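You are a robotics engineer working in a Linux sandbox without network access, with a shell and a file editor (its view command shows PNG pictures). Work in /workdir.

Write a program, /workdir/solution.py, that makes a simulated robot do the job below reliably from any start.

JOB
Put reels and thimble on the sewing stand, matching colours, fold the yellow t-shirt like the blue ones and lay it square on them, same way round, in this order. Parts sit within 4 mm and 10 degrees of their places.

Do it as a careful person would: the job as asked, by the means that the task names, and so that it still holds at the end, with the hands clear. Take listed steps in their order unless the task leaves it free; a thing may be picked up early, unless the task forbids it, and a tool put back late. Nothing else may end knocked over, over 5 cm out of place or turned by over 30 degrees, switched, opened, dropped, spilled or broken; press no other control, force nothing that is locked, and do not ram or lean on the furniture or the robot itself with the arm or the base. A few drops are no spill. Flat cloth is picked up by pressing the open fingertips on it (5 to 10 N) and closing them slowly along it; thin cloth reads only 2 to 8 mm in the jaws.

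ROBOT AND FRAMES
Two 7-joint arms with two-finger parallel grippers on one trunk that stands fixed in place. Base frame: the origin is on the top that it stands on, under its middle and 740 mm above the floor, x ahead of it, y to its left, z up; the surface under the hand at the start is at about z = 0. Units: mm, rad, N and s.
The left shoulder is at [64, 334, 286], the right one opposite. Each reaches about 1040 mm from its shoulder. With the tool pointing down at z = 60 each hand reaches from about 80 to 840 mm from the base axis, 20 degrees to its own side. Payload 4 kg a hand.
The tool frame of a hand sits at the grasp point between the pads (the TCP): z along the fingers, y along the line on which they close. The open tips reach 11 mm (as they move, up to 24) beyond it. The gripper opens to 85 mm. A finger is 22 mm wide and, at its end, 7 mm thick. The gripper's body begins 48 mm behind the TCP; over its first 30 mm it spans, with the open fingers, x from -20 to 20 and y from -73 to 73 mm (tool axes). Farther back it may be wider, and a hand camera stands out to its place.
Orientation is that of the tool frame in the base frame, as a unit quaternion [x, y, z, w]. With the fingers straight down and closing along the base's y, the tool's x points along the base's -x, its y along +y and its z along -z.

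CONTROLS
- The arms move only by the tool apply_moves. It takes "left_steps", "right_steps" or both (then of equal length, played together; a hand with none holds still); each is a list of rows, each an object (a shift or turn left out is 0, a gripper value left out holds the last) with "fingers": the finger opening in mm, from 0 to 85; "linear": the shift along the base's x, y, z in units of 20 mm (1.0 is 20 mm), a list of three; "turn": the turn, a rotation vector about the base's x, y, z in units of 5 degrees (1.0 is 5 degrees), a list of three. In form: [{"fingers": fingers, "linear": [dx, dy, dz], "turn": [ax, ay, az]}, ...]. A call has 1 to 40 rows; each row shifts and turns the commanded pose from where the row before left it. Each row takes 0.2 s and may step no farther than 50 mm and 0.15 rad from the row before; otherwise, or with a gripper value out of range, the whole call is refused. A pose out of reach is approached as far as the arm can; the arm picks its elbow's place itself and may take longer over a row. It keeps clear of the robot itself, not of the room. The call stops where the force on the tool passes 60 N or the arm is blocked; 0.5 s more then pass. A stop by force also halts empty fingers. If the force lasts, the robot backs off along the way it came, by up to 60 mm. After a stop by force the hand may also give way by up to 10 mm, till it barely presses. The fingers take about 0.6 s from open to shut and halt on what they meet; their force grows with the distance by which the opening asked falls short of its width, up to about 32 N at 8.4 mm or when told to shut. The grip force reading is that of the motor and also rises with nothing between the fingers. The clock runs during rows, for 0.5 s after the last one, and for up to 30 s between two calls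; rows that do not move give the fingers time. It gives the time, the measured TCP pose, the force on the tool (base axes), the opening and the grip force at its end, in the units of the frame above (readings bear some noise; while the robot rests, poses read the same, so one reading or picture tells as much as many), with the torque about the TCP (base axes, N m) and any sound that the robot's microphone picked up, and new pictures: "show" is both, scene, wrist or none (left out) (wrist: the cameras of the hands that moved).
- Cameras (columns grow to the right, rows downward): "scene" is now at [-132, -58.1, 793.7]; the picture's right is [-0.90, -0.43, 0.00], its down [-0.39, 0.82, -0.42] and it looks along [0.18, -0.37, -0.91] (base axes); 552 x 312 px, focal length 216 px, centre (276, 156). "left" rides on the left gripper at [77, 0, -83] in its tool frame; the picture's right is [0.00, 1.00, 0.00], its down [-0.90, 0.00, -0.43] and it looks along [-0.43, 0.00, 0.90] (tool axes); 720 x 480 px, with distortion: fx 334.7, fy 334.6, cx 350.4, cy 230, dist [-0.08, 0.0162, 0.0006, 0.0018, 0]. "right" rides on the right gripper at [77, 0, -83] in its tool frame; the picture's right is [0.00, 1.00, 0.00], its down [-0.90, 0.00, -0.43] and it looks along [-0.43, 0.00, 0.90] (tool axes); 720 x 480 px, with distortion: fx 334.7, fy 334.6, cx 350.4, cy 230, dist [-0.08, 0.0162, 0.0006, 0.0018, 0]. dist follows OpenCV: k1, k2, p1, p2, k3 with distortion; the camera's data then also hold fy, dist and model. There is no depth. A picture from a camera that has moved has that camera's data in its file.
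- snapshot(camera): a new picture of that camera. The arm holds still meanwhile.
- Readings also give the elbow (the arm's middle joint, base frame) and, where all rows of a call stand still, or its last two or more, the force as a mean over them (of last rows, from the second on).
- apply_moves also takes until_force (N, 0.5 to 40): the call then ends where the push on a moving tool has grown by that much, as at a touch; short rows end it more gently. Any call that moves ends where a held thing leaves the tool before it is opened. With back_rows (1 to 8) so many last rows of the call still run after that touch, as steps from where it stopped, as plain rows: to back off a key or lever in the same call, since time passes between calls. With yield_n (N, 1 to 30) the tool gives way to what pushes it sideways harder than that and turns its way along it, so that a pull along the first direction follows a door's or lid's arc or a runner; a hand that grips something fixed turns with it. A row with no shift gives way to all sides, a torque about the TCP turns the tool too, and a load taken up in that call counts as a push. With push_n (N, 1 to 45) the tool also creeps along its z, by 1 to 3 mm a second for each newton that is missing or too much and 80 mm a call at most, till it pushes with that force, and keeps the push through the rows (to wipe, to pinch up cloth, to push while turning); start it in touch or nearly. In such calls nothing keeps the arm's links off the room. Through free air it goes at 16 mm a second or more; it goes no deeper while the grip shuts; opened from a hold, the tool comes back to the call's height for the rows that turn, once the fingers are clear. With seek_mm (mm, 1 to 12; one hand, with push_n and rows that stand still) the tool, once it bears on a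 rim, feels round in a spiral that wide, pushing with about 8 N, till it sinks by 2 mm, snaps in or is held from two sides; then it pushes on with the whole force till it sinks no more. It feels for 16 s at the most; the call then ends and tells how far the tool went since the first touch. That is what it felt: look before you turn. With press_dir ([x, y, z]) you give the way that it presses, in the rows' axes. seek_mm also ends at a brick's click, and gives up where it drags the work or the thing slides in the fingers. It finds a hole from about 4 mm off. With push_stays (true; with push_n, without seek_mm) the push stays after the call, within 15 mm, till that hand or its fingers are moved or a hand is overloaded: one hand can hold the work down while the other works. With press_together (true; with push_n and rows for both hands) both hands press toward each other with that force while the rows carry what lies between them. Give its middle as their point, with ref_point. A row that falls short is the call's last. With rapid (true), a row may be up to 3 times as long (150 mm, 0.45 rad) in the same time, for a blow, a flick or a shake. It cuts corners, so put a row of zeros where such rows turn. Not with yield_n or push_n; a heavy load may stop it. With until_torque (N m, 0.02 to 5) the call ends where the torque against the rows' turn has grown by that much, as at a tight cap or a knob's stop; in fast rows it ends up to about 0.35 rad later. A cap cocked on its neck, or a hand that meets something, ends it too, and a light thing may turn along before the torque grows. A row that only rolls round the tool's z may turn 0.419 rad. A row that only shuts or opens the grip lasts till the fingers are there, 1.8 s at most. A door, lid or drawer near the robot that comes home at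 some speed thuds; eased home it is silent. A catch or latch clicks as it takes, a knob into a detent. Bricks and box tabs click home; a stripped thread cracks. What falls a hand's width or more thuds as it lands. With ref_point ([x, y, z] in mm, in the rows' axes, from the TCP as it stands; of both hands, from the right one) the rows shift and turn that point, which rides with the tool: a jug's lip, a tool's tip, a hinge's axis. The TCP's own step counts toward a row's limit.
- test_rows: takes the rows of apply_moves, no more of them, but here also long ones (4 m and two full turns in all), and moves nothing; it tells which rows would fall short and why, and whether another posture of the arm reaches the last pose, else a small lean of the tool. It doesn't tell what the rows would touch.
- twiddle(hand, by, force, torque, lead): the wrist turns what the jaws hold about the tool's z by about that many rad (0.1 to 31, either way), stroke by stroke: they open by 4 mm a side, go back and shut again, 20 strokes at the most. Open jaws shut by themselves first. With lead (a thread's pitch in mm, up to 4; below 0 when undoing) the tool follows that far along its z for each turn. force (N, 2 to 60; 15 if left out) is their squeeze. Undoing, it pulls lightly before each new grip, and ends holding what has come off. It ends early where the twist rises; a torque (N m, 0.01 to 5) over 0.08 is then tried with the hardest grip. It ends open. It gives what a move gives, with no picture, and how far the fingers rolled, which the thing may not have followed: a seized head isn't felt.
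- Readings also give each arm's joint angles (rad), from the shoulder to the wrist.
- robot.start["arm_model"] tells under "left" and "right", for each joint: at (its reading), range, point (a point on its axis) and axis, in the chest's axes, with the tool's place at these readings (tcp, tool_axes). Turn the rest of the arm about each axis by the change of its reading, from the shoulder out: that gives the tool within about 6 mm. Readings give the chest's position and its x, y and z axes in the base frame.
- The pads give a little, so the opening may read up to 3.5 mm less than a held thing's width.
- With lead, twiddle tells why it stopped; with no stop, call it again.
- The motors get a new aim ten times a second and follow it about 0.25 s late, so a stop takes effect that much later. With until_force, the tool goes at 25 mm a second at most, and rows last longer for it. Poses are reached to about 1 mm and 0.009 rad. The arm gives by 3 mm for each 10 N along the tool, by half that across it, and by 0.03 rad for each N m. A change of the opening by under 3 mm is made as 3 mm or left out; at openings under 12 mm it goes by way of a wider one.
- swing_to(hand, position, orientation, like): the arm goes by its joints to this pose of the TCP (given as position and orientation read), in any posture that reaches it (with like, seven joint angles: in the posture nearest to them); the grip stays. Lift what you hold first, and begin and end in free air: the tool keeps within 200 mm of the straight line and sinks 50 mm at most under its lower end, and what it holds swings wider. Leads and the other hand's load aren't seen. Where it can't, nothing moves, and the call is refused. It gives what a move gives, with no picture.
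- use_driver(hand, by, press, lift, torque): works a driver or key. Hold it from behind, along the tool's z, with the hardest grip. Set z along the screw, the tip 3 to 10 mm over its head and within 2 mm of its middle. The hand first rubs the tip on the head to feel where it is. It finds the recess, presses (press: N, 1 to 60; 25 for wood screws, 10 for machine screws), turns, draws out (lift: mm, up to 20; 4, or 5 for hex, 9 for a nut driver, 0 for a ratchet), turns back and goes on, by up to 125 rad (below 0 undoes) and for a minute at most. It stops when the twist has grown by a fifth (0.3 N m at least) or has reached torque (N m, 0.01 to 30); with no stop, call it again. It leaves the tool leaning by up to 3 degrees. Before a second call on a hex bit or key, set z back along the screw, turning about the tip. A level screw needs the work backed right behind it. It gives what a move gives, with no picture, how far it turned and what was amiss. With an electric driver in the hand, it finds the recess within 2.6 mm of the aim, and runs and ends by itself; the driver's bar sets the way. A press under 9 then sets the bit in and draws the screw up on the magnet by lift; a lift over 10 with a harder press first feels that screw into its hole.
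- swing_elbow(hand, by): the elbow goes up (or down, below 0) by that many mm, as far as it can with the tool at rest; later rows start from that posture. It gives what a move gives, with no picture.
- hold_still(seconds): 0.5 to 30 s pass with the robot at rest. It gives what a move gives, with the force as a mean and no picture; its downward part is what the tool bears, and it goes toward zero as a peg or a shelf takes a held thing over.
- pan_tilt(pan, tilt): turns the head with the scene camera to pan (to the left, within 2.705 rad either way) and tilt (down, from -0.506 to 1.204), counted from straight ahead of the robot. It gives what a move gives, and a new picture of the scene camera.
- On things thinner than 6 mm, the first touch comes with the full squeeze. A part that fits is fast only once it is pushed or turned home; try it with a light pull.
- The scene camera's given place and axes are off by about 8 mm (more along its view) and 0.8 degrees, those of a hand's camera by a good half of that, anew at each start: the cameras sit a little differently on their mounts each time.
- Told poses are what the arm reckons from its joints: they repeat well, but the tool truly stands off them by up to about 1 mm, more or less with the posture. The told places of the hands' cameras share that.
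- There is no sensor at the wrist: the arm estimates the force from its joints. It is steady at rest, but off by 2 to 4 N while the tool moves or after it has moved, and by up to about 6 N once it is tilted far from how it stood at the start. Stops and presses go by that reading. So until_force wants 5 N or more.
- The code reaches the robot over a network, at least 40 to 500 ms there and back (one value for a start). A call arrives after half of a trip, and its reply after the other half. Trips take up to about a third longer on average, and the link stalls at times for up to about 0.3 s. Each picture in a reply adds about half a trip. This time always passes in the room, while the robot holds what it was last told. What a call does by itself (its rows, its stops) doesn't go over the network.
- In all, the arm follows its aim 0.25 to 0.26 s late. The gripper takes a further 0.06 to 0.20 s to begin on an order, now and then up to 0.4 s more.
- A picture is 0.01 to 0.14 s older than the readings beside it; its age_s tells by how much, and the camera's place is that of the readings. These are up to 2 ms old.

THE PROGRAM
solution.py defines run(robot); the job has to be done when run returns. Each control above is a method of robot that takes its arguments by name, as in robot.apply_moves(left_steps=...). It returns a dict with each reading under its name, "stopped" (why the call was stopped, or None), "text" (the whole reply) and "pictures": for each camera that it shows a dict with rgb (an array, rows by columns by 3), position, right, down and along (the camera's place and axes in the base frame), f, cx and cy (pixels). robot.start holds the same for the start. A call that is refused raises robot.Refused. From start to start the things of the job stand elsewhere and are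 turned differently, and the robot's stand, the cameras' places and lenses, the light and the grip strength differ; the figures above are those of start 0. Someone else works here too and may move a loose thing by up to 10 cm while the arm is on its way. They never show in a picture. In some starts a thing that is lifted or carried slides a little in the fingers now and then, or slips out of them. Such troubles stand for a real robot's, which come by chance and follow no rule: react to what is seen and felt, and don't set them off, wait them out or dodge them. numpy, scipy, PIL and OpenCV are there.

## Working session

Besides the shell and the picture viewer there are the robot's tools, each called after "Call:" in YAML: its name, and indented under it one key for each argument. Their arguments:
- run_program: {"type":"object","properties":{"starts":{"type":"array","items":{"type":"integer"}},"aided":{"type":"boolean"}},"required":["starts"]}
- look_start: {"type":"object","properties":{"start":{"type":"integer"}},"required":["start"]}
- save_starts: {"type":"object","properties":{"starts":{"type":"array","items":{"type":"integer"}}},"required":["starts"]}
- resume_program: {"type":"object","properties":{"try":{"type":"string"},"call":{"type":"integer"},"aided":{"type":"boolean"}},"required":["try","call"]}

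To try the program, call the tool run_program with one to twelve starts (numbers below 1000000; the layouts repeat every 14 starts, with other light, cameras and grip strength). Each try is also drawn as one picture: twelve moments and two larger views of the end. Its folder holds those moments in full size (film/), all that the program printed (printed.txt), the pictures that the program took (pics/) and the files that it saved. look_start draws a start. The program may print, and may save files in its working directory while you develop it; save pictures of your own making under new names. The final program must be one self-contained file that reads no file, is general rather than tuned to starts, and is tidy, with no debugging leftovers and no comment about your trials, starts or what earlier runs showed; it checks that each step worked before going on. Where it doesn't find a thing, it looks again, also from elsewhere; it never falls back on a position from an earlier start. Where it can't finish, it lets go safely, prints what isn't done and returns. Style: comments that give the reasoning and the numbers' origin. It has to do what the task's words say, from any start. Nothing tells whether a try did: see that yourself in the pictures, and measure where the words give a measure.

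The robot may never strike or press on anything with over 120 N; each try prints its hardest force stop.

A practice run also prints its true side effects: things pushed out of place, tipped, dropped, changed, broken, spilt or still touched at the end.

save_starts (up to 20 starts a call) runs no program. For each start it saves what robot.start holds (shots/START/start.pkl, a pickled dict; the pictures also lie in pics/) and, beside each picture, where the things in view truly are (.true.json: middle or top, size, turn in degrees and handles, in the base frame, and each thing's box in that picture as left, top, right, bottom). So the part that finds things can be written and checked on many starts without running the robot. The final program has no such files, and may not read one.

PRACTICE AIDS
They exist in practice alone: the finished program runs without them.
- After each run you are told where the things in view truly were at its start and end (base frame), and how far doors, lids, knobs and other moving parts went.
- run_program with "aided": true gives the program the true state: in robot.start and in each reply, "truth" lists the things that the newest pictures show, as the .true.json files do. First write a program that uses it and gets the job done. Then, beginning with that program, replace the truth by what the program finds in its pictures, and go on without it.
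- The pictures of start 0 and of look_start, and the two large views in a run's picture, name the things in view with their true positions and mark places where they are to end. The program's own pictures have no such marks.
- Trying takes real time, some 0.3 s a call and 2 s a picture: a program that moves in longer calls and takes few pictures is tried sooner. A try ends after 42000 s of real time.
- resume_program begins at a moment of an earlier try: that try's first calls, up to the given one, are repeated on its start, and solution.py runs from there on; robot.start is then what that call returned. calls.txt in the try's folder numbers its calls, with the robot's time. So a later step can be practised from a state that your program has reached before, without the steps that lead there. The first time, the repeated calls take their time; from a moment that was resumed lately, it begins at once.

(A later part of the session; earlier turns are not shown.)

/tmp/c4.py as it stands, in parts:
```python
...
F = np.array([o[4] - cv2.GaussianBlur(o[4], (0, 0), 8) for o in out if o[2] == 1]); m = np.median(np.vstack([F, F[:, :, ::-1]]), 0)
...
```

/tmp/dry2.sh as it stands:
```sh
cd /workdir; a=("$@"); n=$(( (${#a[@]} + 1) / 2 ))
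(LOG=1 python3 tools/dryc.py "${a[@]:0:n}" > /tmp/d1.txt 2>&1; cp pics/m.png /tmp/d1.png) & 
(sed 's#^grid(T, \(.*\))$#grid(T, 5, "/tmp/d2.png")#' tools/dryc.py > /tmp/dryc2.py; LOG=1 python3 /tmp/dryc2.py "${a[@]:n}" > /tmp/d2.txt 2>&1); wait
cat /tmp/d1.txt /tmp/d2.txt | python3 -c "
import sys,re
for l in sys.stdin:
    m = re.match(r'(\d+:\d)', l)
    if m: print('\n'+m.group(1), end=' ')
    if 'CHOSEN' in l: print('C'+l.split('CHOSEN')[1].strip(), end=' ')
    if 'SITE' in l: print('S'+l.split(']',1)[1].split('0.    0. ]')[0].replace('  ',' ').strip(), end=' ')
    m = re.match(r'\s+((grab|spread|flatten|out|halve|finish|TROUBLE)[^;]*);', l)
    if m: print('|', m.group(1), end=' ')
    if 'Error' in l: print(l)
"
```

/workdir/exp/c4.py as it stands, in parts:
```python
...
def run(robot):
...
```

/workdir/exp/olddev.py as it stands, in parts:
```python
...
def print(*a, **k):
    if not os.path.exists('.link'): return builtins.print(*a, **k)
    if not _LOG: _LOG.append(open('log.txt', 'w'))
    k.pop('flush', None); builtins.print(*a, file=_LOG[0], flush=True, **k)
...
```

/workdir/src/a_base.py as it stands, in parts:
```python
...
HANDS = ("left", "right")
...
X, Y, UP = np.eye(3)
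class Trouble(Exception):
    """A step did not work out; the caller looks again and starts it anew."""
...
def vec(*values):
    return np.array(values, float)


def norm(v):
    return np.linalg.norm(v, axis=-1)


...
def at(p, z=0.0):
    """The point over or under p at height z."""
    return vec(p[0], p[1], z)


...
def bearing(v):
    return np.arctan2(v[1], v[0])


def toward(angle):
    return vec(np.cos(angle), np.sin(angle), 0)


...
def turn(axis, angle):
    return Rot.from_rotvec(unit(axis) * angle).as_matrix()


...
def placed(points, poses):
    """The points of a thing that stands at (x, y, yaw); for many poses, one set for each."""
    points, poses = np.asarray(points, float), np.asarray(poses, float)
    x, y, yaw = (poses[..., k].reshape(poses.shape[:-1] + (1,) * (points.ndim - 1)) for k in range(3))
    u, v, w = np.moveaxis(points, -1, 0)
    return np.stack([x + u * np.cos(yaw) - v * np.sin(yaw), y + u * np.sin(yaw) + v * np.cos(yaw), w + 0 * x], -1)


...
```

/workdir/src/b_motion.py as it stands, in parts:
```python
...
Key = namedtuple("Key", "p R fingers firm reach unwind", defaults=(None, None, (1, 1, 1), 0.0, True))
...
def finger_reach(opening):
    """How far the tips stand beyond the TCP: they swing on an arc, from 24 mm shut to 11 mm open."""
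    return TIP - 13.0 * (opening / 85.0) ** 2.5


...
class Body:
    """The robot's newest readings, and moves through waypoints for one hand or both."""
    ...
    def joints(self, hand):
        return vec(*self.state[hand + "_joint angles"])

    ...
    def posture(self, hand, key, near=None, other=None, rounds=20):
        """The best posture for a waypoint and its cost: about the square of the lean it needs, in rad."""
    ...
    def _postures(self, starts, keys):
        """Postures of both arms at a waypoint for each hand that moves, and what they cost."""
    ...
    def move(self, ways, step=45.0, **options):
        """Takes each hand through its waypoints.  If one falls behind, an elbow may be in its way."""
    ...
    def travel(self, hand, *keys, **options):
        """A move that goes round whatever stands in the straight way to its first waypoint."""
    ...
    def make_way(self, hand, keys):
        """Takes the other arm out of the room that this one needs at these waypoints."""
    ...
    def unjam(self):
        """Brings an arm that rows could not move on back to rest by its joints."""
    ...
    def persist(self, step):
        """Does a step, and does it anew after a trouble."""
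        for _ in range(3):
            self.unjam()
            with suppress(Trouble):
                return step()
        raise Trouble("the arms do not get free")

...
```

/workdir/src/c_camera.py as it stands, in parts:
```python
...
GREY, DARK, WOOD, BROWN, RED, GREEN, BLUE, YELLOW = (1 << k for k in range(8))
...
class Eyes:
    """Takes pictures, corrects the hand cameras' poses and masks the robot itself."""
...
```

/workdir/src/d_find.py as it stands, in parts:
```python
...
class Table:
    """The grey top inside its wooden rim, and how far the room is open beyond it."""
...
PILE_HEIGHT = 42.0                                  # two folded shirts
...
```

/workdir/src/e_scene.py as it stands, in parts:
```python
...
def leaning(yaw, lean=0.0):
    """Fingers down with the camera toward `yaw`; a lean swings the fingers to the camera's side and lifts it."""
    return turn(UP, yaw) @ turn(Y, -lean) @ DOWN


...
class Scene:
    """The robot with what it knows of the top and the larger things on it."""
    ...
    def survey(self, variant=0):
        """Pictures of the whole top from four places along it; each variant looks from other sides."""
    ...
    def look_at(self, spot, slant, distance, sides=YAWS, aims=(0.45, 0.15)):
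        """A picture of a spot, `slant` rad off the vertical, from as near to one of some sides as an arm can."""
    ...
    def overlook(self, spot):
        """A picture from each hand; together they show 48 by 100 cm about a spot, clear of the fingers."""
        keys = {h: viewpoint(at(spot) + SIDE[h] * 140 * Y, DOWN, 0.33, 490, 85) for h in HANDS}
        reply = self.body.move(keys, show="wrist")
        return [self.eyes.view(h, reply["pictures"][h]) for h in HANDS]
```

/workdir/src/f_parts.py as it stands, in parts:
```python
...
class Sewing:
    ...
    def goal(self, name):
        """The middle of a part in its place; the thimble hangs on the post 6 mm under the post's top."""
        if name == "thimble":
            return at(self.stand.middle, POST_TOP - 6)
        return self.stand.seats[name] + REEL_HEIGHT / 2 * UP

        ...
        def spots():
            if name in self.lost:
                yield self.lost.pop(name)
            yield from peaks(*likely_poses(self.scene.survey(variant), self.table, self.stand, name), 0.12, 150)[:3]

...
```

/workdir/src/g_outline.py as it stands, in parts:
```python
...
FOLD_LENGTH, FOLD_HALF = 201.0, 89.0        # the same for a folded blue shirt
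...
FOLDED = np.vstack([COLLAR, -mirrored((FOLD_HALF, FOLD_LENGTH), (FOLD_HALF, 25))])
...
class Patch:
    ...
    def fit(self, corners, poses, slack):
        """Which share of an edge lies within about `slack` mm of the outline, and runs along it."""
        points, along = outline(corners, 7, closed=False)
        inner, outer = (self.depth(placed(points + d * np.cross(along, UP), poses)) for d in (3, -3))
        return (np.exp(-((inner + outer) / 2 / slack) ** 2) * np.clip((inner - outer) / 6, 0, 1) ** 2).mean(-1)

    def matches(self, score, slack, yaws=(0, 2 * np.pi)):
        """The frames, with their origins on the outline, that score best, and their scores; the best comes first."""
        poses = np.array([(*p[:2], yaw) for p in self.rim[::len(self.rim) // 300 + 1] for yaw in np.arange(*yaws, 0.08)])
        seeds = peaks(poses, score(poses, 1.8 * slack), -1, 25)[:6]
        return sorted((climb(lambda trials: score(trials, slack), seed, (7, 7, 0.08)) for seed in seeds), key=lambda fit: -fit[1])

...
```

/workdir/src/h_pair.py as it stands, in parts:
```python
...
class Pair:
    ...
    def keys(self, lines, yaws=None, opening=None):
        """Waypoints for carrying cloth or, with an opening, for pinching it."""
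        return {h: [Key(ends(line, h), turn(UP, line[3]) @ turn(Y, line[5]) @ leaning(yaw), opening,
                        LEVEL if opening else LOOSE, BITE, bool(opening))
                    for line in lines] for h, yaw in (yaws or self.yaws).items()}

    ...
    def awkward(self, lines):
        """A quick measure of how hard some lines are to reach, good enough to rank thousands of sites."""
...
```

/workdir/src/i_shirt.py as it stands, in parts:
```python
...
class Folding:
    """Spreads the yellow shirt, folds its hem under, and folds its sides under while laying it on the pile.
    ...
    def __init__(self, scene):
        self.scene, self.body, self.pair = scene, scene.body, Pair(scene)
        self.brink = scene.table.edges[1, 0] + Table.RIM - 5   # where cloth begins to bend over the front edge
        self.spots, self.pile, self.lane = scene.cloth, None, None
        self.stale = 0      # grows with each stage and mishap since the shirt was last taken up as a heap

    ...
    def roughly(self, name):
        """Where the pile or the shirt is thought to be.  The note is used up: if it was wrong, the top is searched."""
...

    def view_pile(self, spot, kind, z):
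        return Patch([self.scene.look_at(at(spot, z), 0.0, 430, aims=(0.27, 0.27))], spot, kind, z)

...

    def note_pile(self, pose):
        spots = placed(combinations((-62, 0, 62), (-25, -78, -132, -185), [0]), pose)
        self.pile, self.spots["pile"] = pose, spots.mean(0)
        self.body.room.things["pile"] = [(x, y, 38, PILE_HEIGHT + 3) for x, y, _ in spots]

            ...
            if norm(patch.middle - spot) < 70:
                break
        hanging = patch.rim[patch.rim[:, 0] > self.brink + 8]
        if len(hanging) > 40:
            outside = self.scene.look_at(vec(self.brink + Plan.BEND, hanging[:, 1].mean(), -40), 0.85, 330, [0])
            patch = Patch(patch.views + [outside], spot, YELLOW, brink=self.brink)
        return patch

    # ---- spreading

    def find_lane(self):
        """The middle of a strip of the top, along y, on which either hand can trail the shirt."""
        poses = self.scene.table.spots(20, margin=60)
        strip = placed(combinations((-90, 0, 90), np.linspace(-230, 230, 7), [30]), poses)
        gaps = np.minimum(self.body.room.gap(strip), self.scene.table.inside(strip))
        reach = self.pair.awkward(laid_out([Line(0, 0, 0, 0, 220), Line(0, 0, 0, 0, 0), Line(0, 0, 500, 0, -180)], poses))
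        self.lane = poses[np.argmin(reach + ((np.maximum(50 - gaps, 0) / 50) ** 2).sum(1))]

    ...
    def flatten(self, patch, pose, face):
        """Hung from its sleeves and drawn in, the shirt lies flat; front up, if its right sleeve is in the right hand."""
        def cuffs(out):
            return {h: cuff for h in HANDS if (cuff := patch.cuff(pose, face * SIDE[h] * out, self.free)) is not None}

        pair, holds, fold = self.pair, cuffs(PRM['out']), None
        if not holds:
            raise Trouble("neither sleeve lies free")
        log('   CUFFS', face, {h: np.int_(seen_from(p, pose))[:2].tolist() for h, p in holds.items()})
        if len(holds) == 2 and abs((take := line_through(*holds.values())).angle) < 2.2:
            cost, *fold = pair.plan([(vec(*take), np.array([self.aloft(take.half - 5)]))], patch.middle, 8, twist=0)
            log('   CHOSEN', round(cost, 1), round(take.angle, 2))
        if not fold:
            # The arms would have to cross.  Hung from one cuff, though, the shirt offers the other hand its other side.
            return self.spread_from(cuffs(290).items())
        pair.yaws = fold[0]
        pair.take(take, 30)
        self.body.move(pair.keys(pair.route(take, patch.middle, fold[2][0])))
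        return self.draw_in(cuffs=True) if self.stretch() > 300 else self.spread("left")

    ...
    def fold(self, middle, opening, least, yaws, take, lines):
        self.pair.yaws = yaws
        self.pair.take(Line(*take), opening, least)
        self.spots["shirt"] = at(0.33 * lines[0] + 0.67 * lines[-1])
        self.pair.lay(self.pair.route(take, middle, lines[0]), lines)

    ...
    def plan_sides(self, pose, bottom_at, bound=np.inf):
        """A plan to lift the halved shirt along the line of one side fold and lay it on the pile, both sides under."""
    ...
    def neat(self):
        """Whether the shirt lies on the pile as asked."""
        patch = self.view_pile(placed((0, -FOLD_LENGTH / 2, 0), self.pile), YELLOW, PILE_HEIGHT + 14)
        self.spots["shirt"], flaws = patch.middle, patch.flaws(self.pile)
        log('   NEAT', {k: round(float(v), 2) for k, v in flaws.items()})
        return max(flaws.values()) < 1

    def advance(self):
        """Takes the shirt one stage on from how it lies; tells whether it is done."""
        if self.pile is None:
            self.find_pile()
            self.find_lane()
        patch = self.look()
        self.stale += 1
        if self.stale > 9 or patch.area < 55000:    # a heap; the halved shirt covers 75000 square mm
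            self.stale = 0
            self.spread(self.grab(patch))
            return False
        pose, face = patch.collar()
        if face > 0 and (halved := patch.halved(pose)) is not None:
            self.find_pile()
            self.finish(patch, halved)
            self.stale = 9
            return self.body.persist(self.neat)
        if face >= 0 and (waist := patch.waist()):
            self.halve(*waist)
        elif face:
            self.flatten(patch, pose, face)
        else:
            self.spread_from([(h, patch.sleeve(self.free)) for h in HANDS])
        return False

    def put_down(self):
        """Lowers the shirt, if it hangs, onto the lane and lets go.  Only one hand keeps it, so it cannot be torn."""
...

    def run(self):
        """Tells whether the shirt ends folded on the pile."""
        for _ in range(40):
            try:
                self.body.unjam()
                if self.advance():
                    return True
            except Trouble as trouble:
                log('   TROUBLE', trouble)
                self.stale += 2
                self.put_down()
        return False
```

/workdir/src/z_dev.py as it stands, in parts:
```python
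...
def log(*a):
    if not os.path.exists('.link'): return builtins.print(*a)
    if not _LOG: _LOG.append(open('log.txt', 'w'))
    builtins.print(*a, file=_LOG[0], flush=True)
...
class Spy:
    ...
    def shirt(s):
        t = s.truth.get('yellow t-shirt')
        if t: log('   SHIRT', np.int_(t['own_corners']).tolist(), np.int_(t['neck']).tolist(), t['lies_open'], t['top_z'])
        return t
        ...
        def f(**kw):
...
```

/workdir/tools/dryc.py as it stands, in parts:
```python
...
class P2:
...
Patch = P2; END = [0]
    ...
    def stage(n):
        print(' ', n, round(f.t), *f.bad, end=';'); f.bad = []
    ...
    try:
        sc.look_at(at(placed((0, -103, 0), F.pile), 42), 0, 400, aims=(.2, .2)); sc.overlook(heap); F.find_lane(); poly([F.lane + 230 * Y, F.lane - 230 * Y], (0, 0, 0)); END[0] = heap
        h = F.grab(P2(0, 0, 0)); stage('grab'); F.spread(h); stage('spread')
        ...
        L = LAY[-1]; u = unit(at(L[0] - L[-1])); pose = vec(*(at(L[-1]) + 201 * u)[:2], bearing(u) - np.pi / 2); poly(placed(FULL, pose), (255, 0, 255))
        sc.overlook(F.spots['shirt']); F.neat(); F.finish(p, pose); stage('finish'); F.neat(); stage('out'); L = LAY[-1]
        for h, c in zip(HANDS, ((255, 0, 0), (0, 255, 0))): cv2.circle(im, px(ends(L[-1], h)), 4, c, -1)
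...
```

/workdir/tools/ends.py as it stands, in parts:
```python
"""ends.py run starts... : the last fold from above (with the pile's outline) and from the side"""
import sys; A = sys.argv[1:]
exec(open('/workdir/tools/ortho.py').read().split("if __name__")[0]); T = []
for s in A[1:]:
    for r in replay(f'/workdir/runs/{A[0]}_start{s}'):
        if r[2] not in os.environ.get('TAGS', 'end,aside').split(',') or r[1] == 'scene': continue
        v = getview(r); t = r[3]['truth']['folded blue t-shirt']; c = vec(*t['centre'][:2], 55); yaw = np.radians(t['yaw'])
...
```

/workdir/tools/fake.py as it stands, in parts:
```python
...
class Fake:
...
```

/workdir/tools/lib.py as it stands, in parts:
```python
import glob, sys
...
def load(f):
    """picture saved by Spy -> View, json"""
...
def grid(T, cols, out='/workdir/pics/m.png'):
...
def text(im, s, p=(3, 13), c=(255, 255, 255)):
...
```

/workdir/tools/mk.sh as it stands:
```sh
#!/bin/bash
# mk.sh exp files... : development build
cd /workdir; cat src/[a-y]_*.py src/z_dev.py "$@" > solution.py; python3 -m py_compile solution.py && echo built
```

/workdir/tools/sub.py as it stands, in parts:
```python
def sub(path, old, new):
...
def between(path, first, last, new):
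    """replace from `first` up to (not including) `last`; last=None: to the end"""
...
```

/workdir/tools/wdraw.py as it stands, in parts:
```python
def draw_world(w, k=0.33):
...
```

```bash
cd /workdir && cat tools/wdraw.py; cat > /tmp/w.py <<'EOF'
exec(open('/workdir/tools/lib.py').read()); exec(open('/workdir/tools/wdraw.py').read())
W = pickle.load(open('/workdir/tools/worlds.pkl', 'rb')); T = []
for s in range(14):
    w = W[s]; im, px = draw_world(w); T.append(text(im[:, 60:].copy(), str(s))); print(s, w['edges'].ravel(), w['walls'].ravel(), placed((0, -100, 0), w['pile'])[:2], round(w['pile'][2] * 57.3), np.int_(w['things']['stand'][0][:2]))
grid(T, 7)
EOF
python3 /tmp/w.py; python3 -c "
import cv2; print(cv2.imread('/workdir/pics/m.png').shape)"
```

```text
def draw_world(w, k=0.33):
    im = np.full((int(1400 * k), int(1100 * k), 3), 40, np.uint8)
    y1 = w['edges'][1][1] + 80
    def px(p): return (int((p[0] + 380) * k), int((y1 - p[1]) * k))
    cv2.rectangle(im, px(w['edges'][0] - 25), px(w['edges'][1] + 25), (150, 110, 60), -1)
    cv2.rectangle(im, px(w['edges'][0]), px(w['edges'][1]), (130, 130, 130), -1)
    cv2.rectangle(im, px(w['walls'][0]), px(w['walls'][1]), (255, 0, 0), 1)
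    col = dict(leaflet=(240, 240, 240), pile=(40, 60, 200), shirt=(220, 200, 0), stand=(90, 40, 20), sewing=(90, 40, 20))
    for n, L in w['things'].items():
        for x, y, r, h in L: cv2.circle(im, px((x, y)), int(r * k), col[n], -1)
    for x, y, r in ((0, 0, 35), (35, 0, 45), (60, 330, 55), (60, -330, 55)): cv2.circle(im, px((x, y)), int(r * k), (0, 0, 0), -1)
    return im, px
0 [-244.5 -822.5  462.5  423.5] [-294.5 -969.5 1463.5  808.5] [316.8  66.4] 71 [  75 -671]
1 [-188.5 -871.5  518.5  374.5] [-238.5 -921.5 1463.5  752.5] [322.1  53.8] 85 [ 281 -582]
2 [-181.5 -871.5  518.5  367.5] [-231.5 -921.5 1463.5  752.5] [282.6  69.4] 103 [ 152 -622]
3 [-181.5 -871.5  511.5  374.5] [-231.5 -921.5 1463.5  759.5] [235.6 -10.6] 85 [ 185 -591]
4 [-188.5 -864.5  518.5  367.5] [-238.5 -914.5 1463.5  752.5] [261.1 -16.3] 78 [ 262 -586]
5 [-342.5 -423.5  364.5  822.5] [-392.5 -473.5 1435.5 1200.5] [206.4 584.1] 100 [  53 -159]
6 [-195.5 -871.5  511.5  367.5] [-245.5 -921.5 1463.5  752.5] [251.2  99.7] 57 [ 288 -639]
7 [ -69.5 -423.5  637.5  822.5] [-1350.5  -808.5   687.5   969.5] [255.8 -81.2] 281 [200 705]
8 [-286.5 -871.5  413.5  367.5] [-336.5 -921.5 1463.5  745.5] [236.9  67.2] 78 [  46 -690]
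9 [-188.5 -864.5  518.5  374.5] [-238.5 -914.5 1463.5  759.5] [337.5  -1.7] 69 [ 123 -557]
10 [-349.5 -423.5  364.5  822.5] [-399.5 -473.5 1449.5 1088.5] [ 77.7 566.1] 71 [  -7 -161]
11 [-342.5 -822.5  371.5  416.5] [-392.5 -976.5 1463.5  794.5] [215.5  94.9] 96 [  49 -579]
12 [-195.5 -871.5  511.5  367.5] [-245.5 -921.5 1463.5  745.5] [231.2  44. ] 120 [ 170 -628]
13 [-195.5 -871.5  511.5  367.5] [-245.5 -921.5 1463.5  752.5] [321.8  -4.7] 75 [ 123 -627]
(928, 2135, 3)
```

```bash
cd /workdir && cat > /tmp/w.py <<'EOF'
exec(open('/workdir/tools/lib.py').read()); exec(open('/workdir/tools/wdraw.py').read())
W = pickle.load(open('/workdir/tools/worlds.pkl', 'rb')); T = []
for s in (5, 10, 11, 7):
    w = W[s]; im, px = draw_world(w, 0.4); T.append(text(im[:, :].copy(), str(s)))
grid(T, 4)
EOF
python3 /tmp/w.py
```

```text
(no output)
```

View /workdir/pics/m.png

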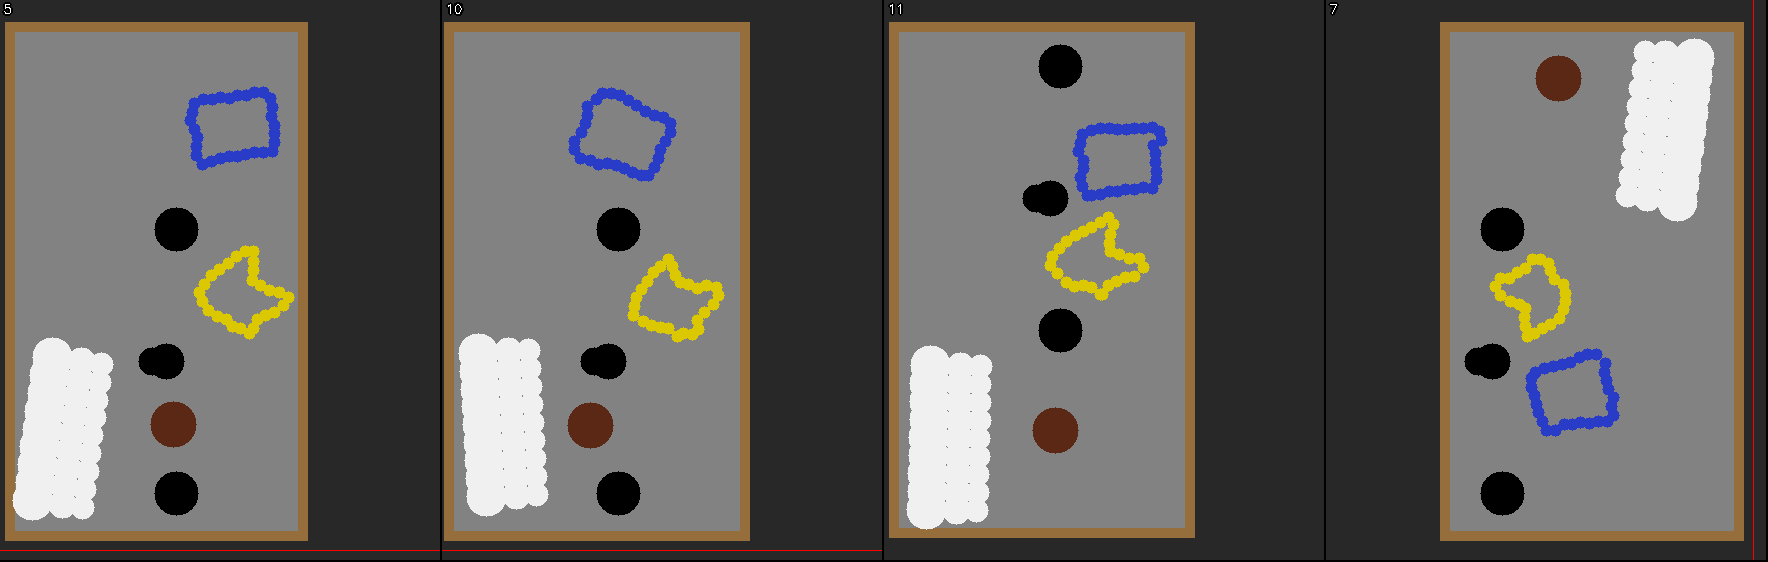

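```bash
cd /workdir && cat > /tmp/p.py <<'EOF'
exec(open('/workdir/tools/lib.py').read()); exec(open('/workdir/tools/fake.py').read())
W = pickle.load(open('/workdir/tools/worlds.pkl', 'rb'))
s = int(sys.argv[1]); w = W[s]; f = Fake(s)
sc = Scene.__new__(Scene); b = sc.body = Body(f); sc.eyes = Eyes.__new__(Eyes); sc.eyes.view = lambda *a: None
rp = f.reply; f.reply = lambda text='': dict(rp(text), pictures={h: None for h in HANDS})
sc.table = tb = Table.__new__(Table); tb.edges, tb.walls, tb.middle = w['edges'], w['walls'], at(w['edges'].mean(0))
b.room.low, b.room.high = tb.walls; b.room.things = dict(w['things']); f.room = b.room; b.room.things.pop('shirt'); sc.cloth = {}
sc.survey(); sc.overlook(vec(250, 50, 0)); F = Folding(sc); q0 = dict(f.q); st0 = dict(b.state)
for d in eval(sys.argv[2]):
    f.q = dict(q0); b.state = dict(st0); f.bad = []
    pose = vec(*placed((*d[:2], 0), w['pile'])[:2], w['pile'][2] + (d[2] if len(d) > 2 else 0)); F.note_pile(pose); t0 = time.time()
    cost, yaws, take, lines = F.plan_sides(vec(150, 30, np.pi / 2), lambda x: -205)
    try: F.fold(vec(250, 30, 0), 36, 1.5, yaws, take, lines)
    except Trouble as e: f.bad.append(str(e))
    leans = []
    P = {h: b.joints(h) for h in HANDS}
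    for l in lines:
        P, c = b._postures(P, {h: k[0]._replace(unwind=True) for h, k in F.pair.keys([l], yaws).items()}); leans.append([round(float(np.arccos(-b.arm[h].pose(P[h])[1][2, 2])), 1) for h in HANDS])
    print(d, np.int_(placed((0, -100, 0), pose)[:2]), round(cost, 1), 'awk', round(F.pair.awkward(lines), 1), vec(*yaws.values()), lines[-1][[0, 1, 3]], leans, f.bad)
EOF
(python3 /tmp/p.py 5 "[(0,0),(-60,0),(-120,0),(-180,0),(-240,0)]" > /tmp/a.txt &  python3 /tmp/p.py 10 "[(0,0),(0,-80),(0,-130),(0,-180),(-60,-180)]" > /tmp/b.txt; wait; cat /tmp/a.txt /tmp/b.txt)
```

```text
(0, 0) [206 584] 16.0 awk 56.5 [-1.6 -1.6] [227.7 506.6   1.7] [[0.9, 0.7], [0.8, 0.7], [0.4, 1.0], [0.1, 1.6], [0.2, 1.0], [0.3, 0.7], [0.3, 0.6], [0.4, 0.5]] [' ARMS -13 10/11', ' JUMP 0.6']
(-60, 0) [216 524] 13.6 awk 28.6 [ 1.6 -1.6] [238.1 447.5  -1.4] [[0.6, 1.1], [0.5, 1.1], [0.4, 1.1], [0.5, 1.0], [0.4, 1.0], [0.3, 0.4], [0.2, 0.3], [0.5, 0.4]] []
(-120, 0) [227 465] 11.2 awk 17.7 [1.6 1.6] [248.5 388.4  -1.4] [[1.2, 0.6], [0.7, 0.3], [0.5, 0.5], [0.6, 1.0], [1.1, 0.6], [1.2, 0.2], [0.5, 0.2], [0.1, 0.6]] [' ARMS -1 2/6', ' ARMS -22 1/6']
(-180, 0) [237 406] 5.9 awk 11.3 [1.6 1.6] [259.  329.4  -1.4] [[0.4, 0.1], [0.5, 0.1], [1.3, 0.5], [1.0, 0.9], [0.9, 0.5], [0.3, 0.4], [0.3, 0.2], [0.8, 0.1]] [' ARMS -39 2/6', ' ARMS -70 2/6', ' ARMS -70 1/7', ' ARMS -67 1/6', ' ARMS -58 1/6']
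(-240, 0) [248 347] 5.2 awk 7.5 [1.6 1.6] [269.4 270.3  -1.4] [[0.4, 0.0], [0.4, 0.0], [0.8, 0.3], [0.9, 0.6], [1.1, 0.2], [0.8, 0.1], [0.6, 0.0], [0.5, 0.0]] [' ARMS -6 1/6']
(0, 0) [ 77 566] 16.4 awk 205.1 [ 1.6 -1.6] [ 58.1 488.2  -1.9] [[2.2, 0.6], [1.3, 0.6], [1.1, 1.0], [0.2, 1.4], [0.7, 0.9], [0.7, 0.6], [0.6, 0.5], [0.4, 0.4]] [' ARMS -10 0/17', ' ARMS -0 1/17', ' ROOM -9 r3@-16,8,525', ' ROOM -34 r2@-42,-39,350', ' ROOM -14 r2@0,-26,345', ' ROOM -41 r3@-72,45,424', ' ARMS -65 1/7 ROOM -43 r11@62,371,282', ' ARMS -65 1/7']
(0, -80) [153 539] 24.1 awk 67.4 [-1.6 -1.6] [186.8 612.4   1.2] [[0.1, 1.3], [0.2, 0.9], [0.6, 0.6], [0.6, 0.3], [0.4, 0.4], [0.1, 0.5], [0.1, 0.7], [0.0, 0.7]] [' ROOM -7 l3@-67,68,590']
(0, -130) [200 522] 14.9 awk 46.8 [-1.6 -1.6] [180.7 444.9   1.2] [[1.0, 1.5], [0.8, 0.4], [0.4, 0.7], [0.1, 0.9], [0.2, 0.6], [0.4, 0.4], [0.4, 0.3], [0.4, 0.2]] []
(0, -180) [247 506] 13.4 awk 36.6 [-1.6 -1.6] [227.8 428.3   1.2] [[1.5, 1.5], [0.8, 0.4], [0.4, 0.7], [0.1, 0.8], [0.2, 0.6], [0.2, 0.4], [0.4, 0.2], [0.4, 0.2]] []
(-60, -180) [227 449] 13.5 awk 51.5 [-1.6 -1.6] [207.9 371.7   1.2] [[1.5, 0.9], [0.9, 0.2], [0.6, 0.5], [0.3, 0.6], [0.4, 0.4], [0.4, 0.2], [0.5, 0.1], [0.6, 0.0]] []
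```

```bash
cd /workdir && cat > /tmp/e.py <<'EOF'
exec(open('tools/sub.py').read())
between('i_shirt', '    def view_pile(', '    def note_pile(', '''    def view_pile(self, spot, kind):
        z = PILE_HEIGHT + (14 if kind == YELLOW else -4)    # where the top shirt's rounded sides are widest
        return Patch([self.scene.look_at(at(spot, z), 0.0, 430, aims=(0.27, 0.27))], spot, kind, z)

    def find_pile(self, kind=BLUE):
        """Measures the pile's pose from the outline of its top shirt."""
        spot = self.roughly("pile")
        for _ in range(2):
            patch = self.view_pile(spot, kind)
            pose, score = patch.matches(lambda poses, slack: patch.fit(FOLDED, poses, slack), 14 if kind == YELLOW else 4)[0]
            log('   PILE', pose * (1, 1, 57.3), round(score, 2))
            if score > 0.45 and norm(at(patch.middle - spot)) < 50:
                return self.note_pile(pose)
            spot = patch.middle
        raise Trouble("the pile's outline is not clear")

''')
sub('i_shirt', "self.pile), YELLOW, PILE_HEIGHT + 14)", "self.pile), YELLOW)")
sub('i_shirt', "patch.middle, 8, twist=0)", "patch.middle, 6 + 2 * self.stale, twist=0)")
sub('i_shirt', "self.spots, self.pile, self.lane = scene.cloth, None, None", "self.spots, self.pile, self.home, self.lane = scene.cloth, None, None, None")
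sub('i_shirt', '''    # ---- spreading
''', '''    # ---- the pile

    def push(self, goal, kind):
        """Slides the pile till its middle is near a goal.  Two fingertips on the lower shirt's side keep it square."""
        body = self.body
        for _ in range(5):
            middle, axes = placed((0, -FOLD_LENGTH / 2, 0), self.pile), turn(UP, self.pile[2]).T[:2]
            ways = axes @ (goal - middle)
            k = np.abs(ways).argmax()
            length, along = abs(ways[k]), np.sign(ways[k]) * axes[k]
            if length < 28:
                return
            # The fingers lean so that they stay clear of a shirt on top; their corners are 10 mm ahead then.
            touch = middle - ((FOLD_HALF, FOLD_LENGTH / 2)[k] + 12) * along
            keys = [Key(at(touch + d * along, z), leaning(bearing(along), 0.55), 85, (25, 2, 25), finger_reach(85), z > 20)
                    for d, z in ((-30, 130), (-30, 9), (length, 9), (length - 30, 9), (length - 30, 130))]
            hand = min(HANDS, key=lambda h: sum(body.posture(h, key)[1] for key in keys))
            log('   PUSH', hand, round(length), along, [round(body.posture(hand, key)[1], 2) for key in keys])
            body.make_way(hand, keys)
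            body.travel(hand, keys[0])
            del body.room.things["pile"]
            self.spots["pile"] = middle + length * along
            try:
                body.move({hand: keys[1:]}, step=14)
            finally:
                self.find_pile(kind)
        raise Trouble("the pile does not slide as it should")

    def prepare(self):
        """Finds the pile.  One that lies beyond an arm's foot is out of the other arm's reach (88 cm, with the
        fingers leaning by 45 degrees at its far side), so for the time of the work it is slid to the front of that foot."""
        self.find_pile()
        if self.home is None:
            self.home = self.spots["pile"]
        near, far = sorted((at(arm.shoulder) for arm in self.body.arm.values()), key=lambda foot: norm(foot - self.home))
        if norm(far - self.home) > 880 or (abs(self.home[1]) > abs(near[1]) and self.home[0] < near[0] + 130):
            self.push(near + 255 * toward(np.sign(near[1]) * np.pi / 4), BLUE)
        self.find_lane()

    # ---- spreading
''')
sub('i_shirt', '''        if self.pile is None:
            self.find_pile()
            self.find_lane()
''', '''        if self.lane is None:
            self.prepare()
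''')
between('i_shirt', '    def run(self)', None, '''    def run(self):
        """Tells whether the shirt ends folded on the pile."""
        done = False
        for _ in range(40):
            try:
                self.body.unjam()
                if done := self.advance():
                    break
            except Trouble as trouble:
                log('   TROUBLE', trouble)
                self.stale += 2
                self.put_down()
        if self.home is not None:
            self.body.persist(lambda: self.push(self.home, YELLOW if done else BLUE))
        return done
''')
sub('tools/dryc.py', "sc.overlook(heap); F.find_lane();", "F.find_pile = lambda *a: F.note_pile(F.pile + at(F.spots['pile'] - placed((0, -FOLD_LENGTH / 2, 0), F.pile))); F.prepare(); stage('out'); sc.overlook(heap);")
sub('tools/dryc.py', "F.neat(); stage('out');", "F.neat(); F.push(F.home, YELLOW); stage('out');")
EOF
python3 /tmp/e.py; tools/mk.sh exp/c4.py; bash /tmp/dry2.sh 5:0 5:1 10:0 10:1; grep -h PUSH /tmp/d1.txt /tmp/d2.txt
```

```text
built

5:0 | out 10 | grab 38 S9.6 [ 162.5 -158.5 105.   0.2 240.   0.   0. ] | spread 63 C3.3 -0.42 S10.5 [162.5 -53.5 25.  0.2 196. | flatten 90 C32.7 [-1.6 -1.6] [342.5   6.5   0. ] | halve 112 C8.2 [ 1.6 -1.6] [253.  -73.5  -1.6] [245.7 430.1  -1.4] | finish 167 | out 185 
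5:1 | out 10 | grab 38 S9.6 [ 162.5 -158.5 105.   0.2 240.   0.   0. ] | spread 63 C5.6 0.89 S10.5 [162.5 -53.5 25.  0.2 196. | flatten 89  ROOM -9 l12@86,47,123 C32.7 [-1.6 -1.6] [342.5   6.5   0. ] | halve 111 C8.2 [ 1.6 -1.6] [253.  -73.5  -1.6] [245.7 430.1  -1.4] | finish 163 | out 181 
10:0 | out 14 | grab 42 S9.9 [ 170.5 -158.5 105.   0.2 240.   0.   0. ] | spread 67 C3.1 -0.42 S10.5 [170.5 -53.5 25.  0.2 196. | flatten 96 C36.5 [1.6 1.6] [350.5   6.5   0. ] | halve 119 C19.3 [-1.6 -1.6] [261.   86.5   1.6] [273.  582.    1.2] | finish 166  ARMS -2 9/11 | out 193 
10:1 | out 14 | grab 42 S9.9 [ 170.5 -158.5 105.   0.2 240.   0.   0. ] | spread 67 C4.7 0.89 S10.5 [170.5 -53.5 25.  0.2 196. | flatten 94  ROOM -0 l12@97,47,123 C36.5 [1.6 1.6] [350.5   6.5   0. ] | halve 116 C19.3 [-1.6 -1.6] [261.   86.5   1.6] [273.  582.    1.2] | finish 162  ARMS -2 9/11 | out 189    PUSH left 78 [ 0.2 -1.  -0. ] [np.float64(0.0), np.float64(0.01), np.float64(0.63), np.float64(0.63), np.float64(0.0)]
   PUSH right 78 [-0.2  1.   0. ] [np.float64(0.0), np.float64(0.0), np.float64(1.53), np.float64(0.69), np.float64(0.0)]
   PUSH left 78 [ 0.2 -1.  -0. ] [np.float64(0.0), np.float64(0.01), np.float64(0.63), np.float64(0.63), np.float64(0.0)]
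   PUSH right 78 [-0.2  1.   0. ] [np.float64(0.0), np.float64(0.0), np.float64(1.53), np.float64(0.69), np.float64(0.0)]
   PUSH left 167 [ 0.9 -0.3 -0. ] [np.float64(0.0), np.float64(0.0), np.float64(1.86), np.float64(1.04), np.float64(0.0)]
   PUSH left 162 [-0.9  0.3  0. ] [np.float64(0.0), np.float64(0.0), np.float64(0.73), np.float64(0.64), np.float64(0.0)]
   PUSH left 167 [ 0.9 -0.3 -0. ] [np.float64(0.0), np.float64(0.0), np.float64(1.86), np.float64(1.04), np.float64(0.0)]
   PUSH left 162 [-0.9  0.3  0. ] [np.float64(0.0), np.float64(0.0), np.float64(0.73), np.float64(0.64), np.float64(0.0)]
```

```bash
cd /workdir && cat > /tmp/e.py <<'EOF'
exec(open('tools/sub.py').read())
sub('i_shirt', '''            del body.room.things["pile"]
''', '')
sub('i_shirt', '''            hand = min(HANDS, key=lambda h: sum(body.posture''', '''            body.room.things.pop("pile", None)
            hand = min(HANDS, key=lambda h: sum(body.posture''')
EOF
python3 /tmp/e.py; TAGS=end,aside COLS=3 python3 tools/ends.py 020 13 1 && cp pics/m.png /tmp/a.png; TAGS=end,aside COLS=3 python3 tools/ends.py 021 14; python3 -c "
import cv2, numpy as np
cv2.imwrite('/workdir/pics/m.png', np.vstack([cv2.imread('/tmp/a.png'), cv2.imread('/workdir/pics/m.png')]))"; f=$(ls runs/021_start14/v*end*.json | head -1); python3 -c "
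import json,sys
j=json.load(open('$f'))
for k in ('yellow t-shirt','folded blue t-shirt'): print(j['truth'][k])"
```

```text
{'name': 'yellow t-shirt', 'centre': [307.0, 65.0, 56.0], 'corners': [[190.0, 12.0, 61.0], [371.0, -35.0, 59.0], [425.0, 105.0, 60.0], [257.0, 183.0, 42.0]], 'top_z': 86.0, 'own_corners': [[227.0, 134.0, 43.0], [259.0, 172.0, 44.0], [290.0, 30.0, 58.0], [268.0, 121.0, 43.0]], 'lies_open': 0.25, 'neck': [232.0, 100.0, 60.0]}
{'name': 'folded blue t-shirt', 'centre': [307.0, 64.0, 31.0], 'size': [189.0, 229.0, 21.0], 'yaw': 69.0, 'tilt': 0, 'foot_top_z': [21.0, 42.0]}
```

View /workdir/pics/m.png

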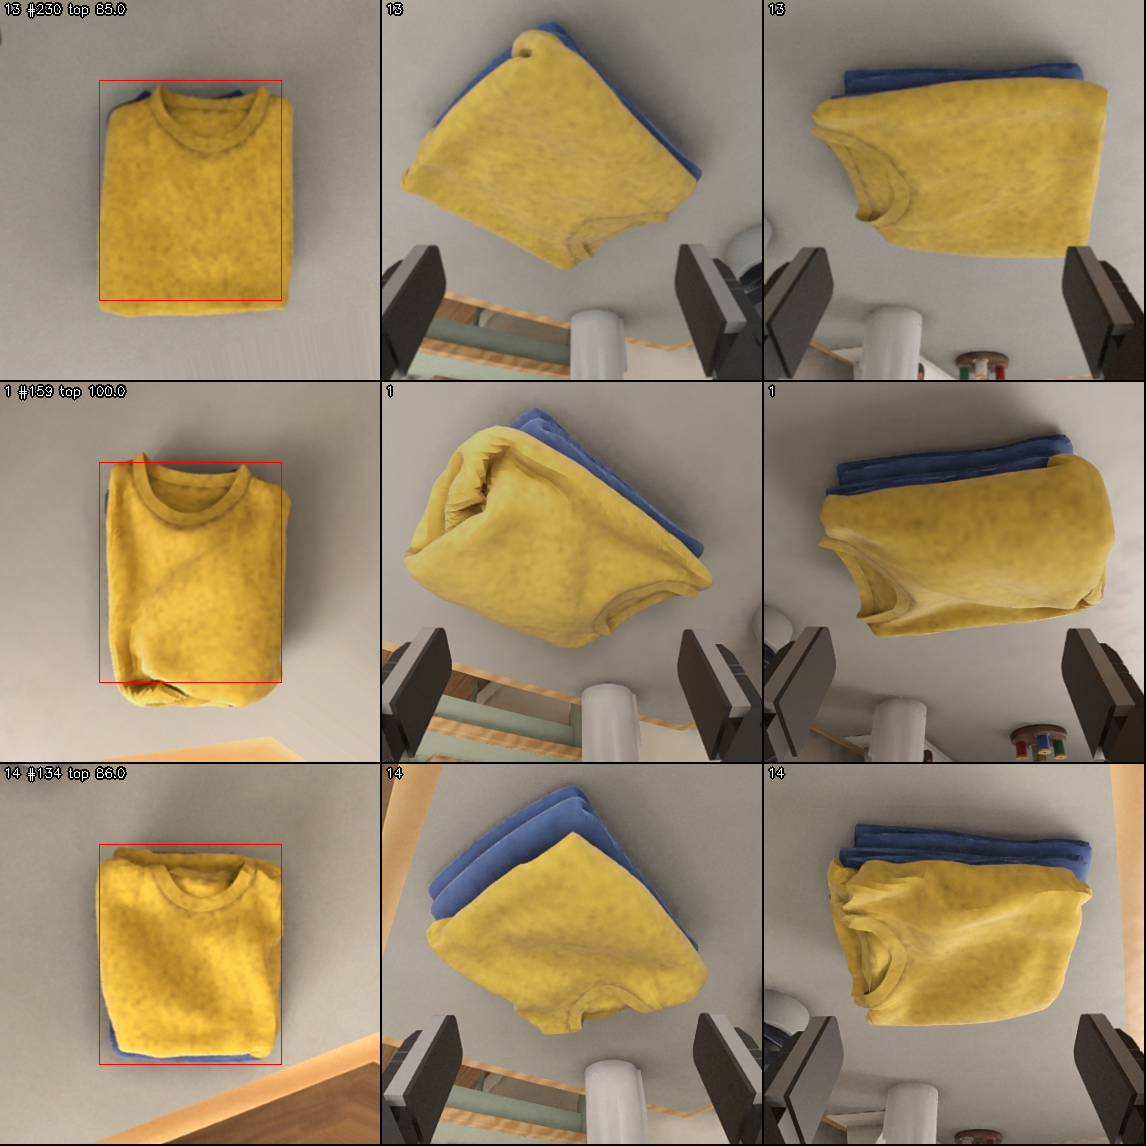

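```bash
cd /workdir && sed -i 's/^STARTS = .*/STARTS = [14, 29, 44, 17, 18, 19, 174, 21, 50, 37, 38, 25]/' exp/c4.py && tools/mk.sh exp/c4.py && cp -r src old/src_022
```

```text
built
```

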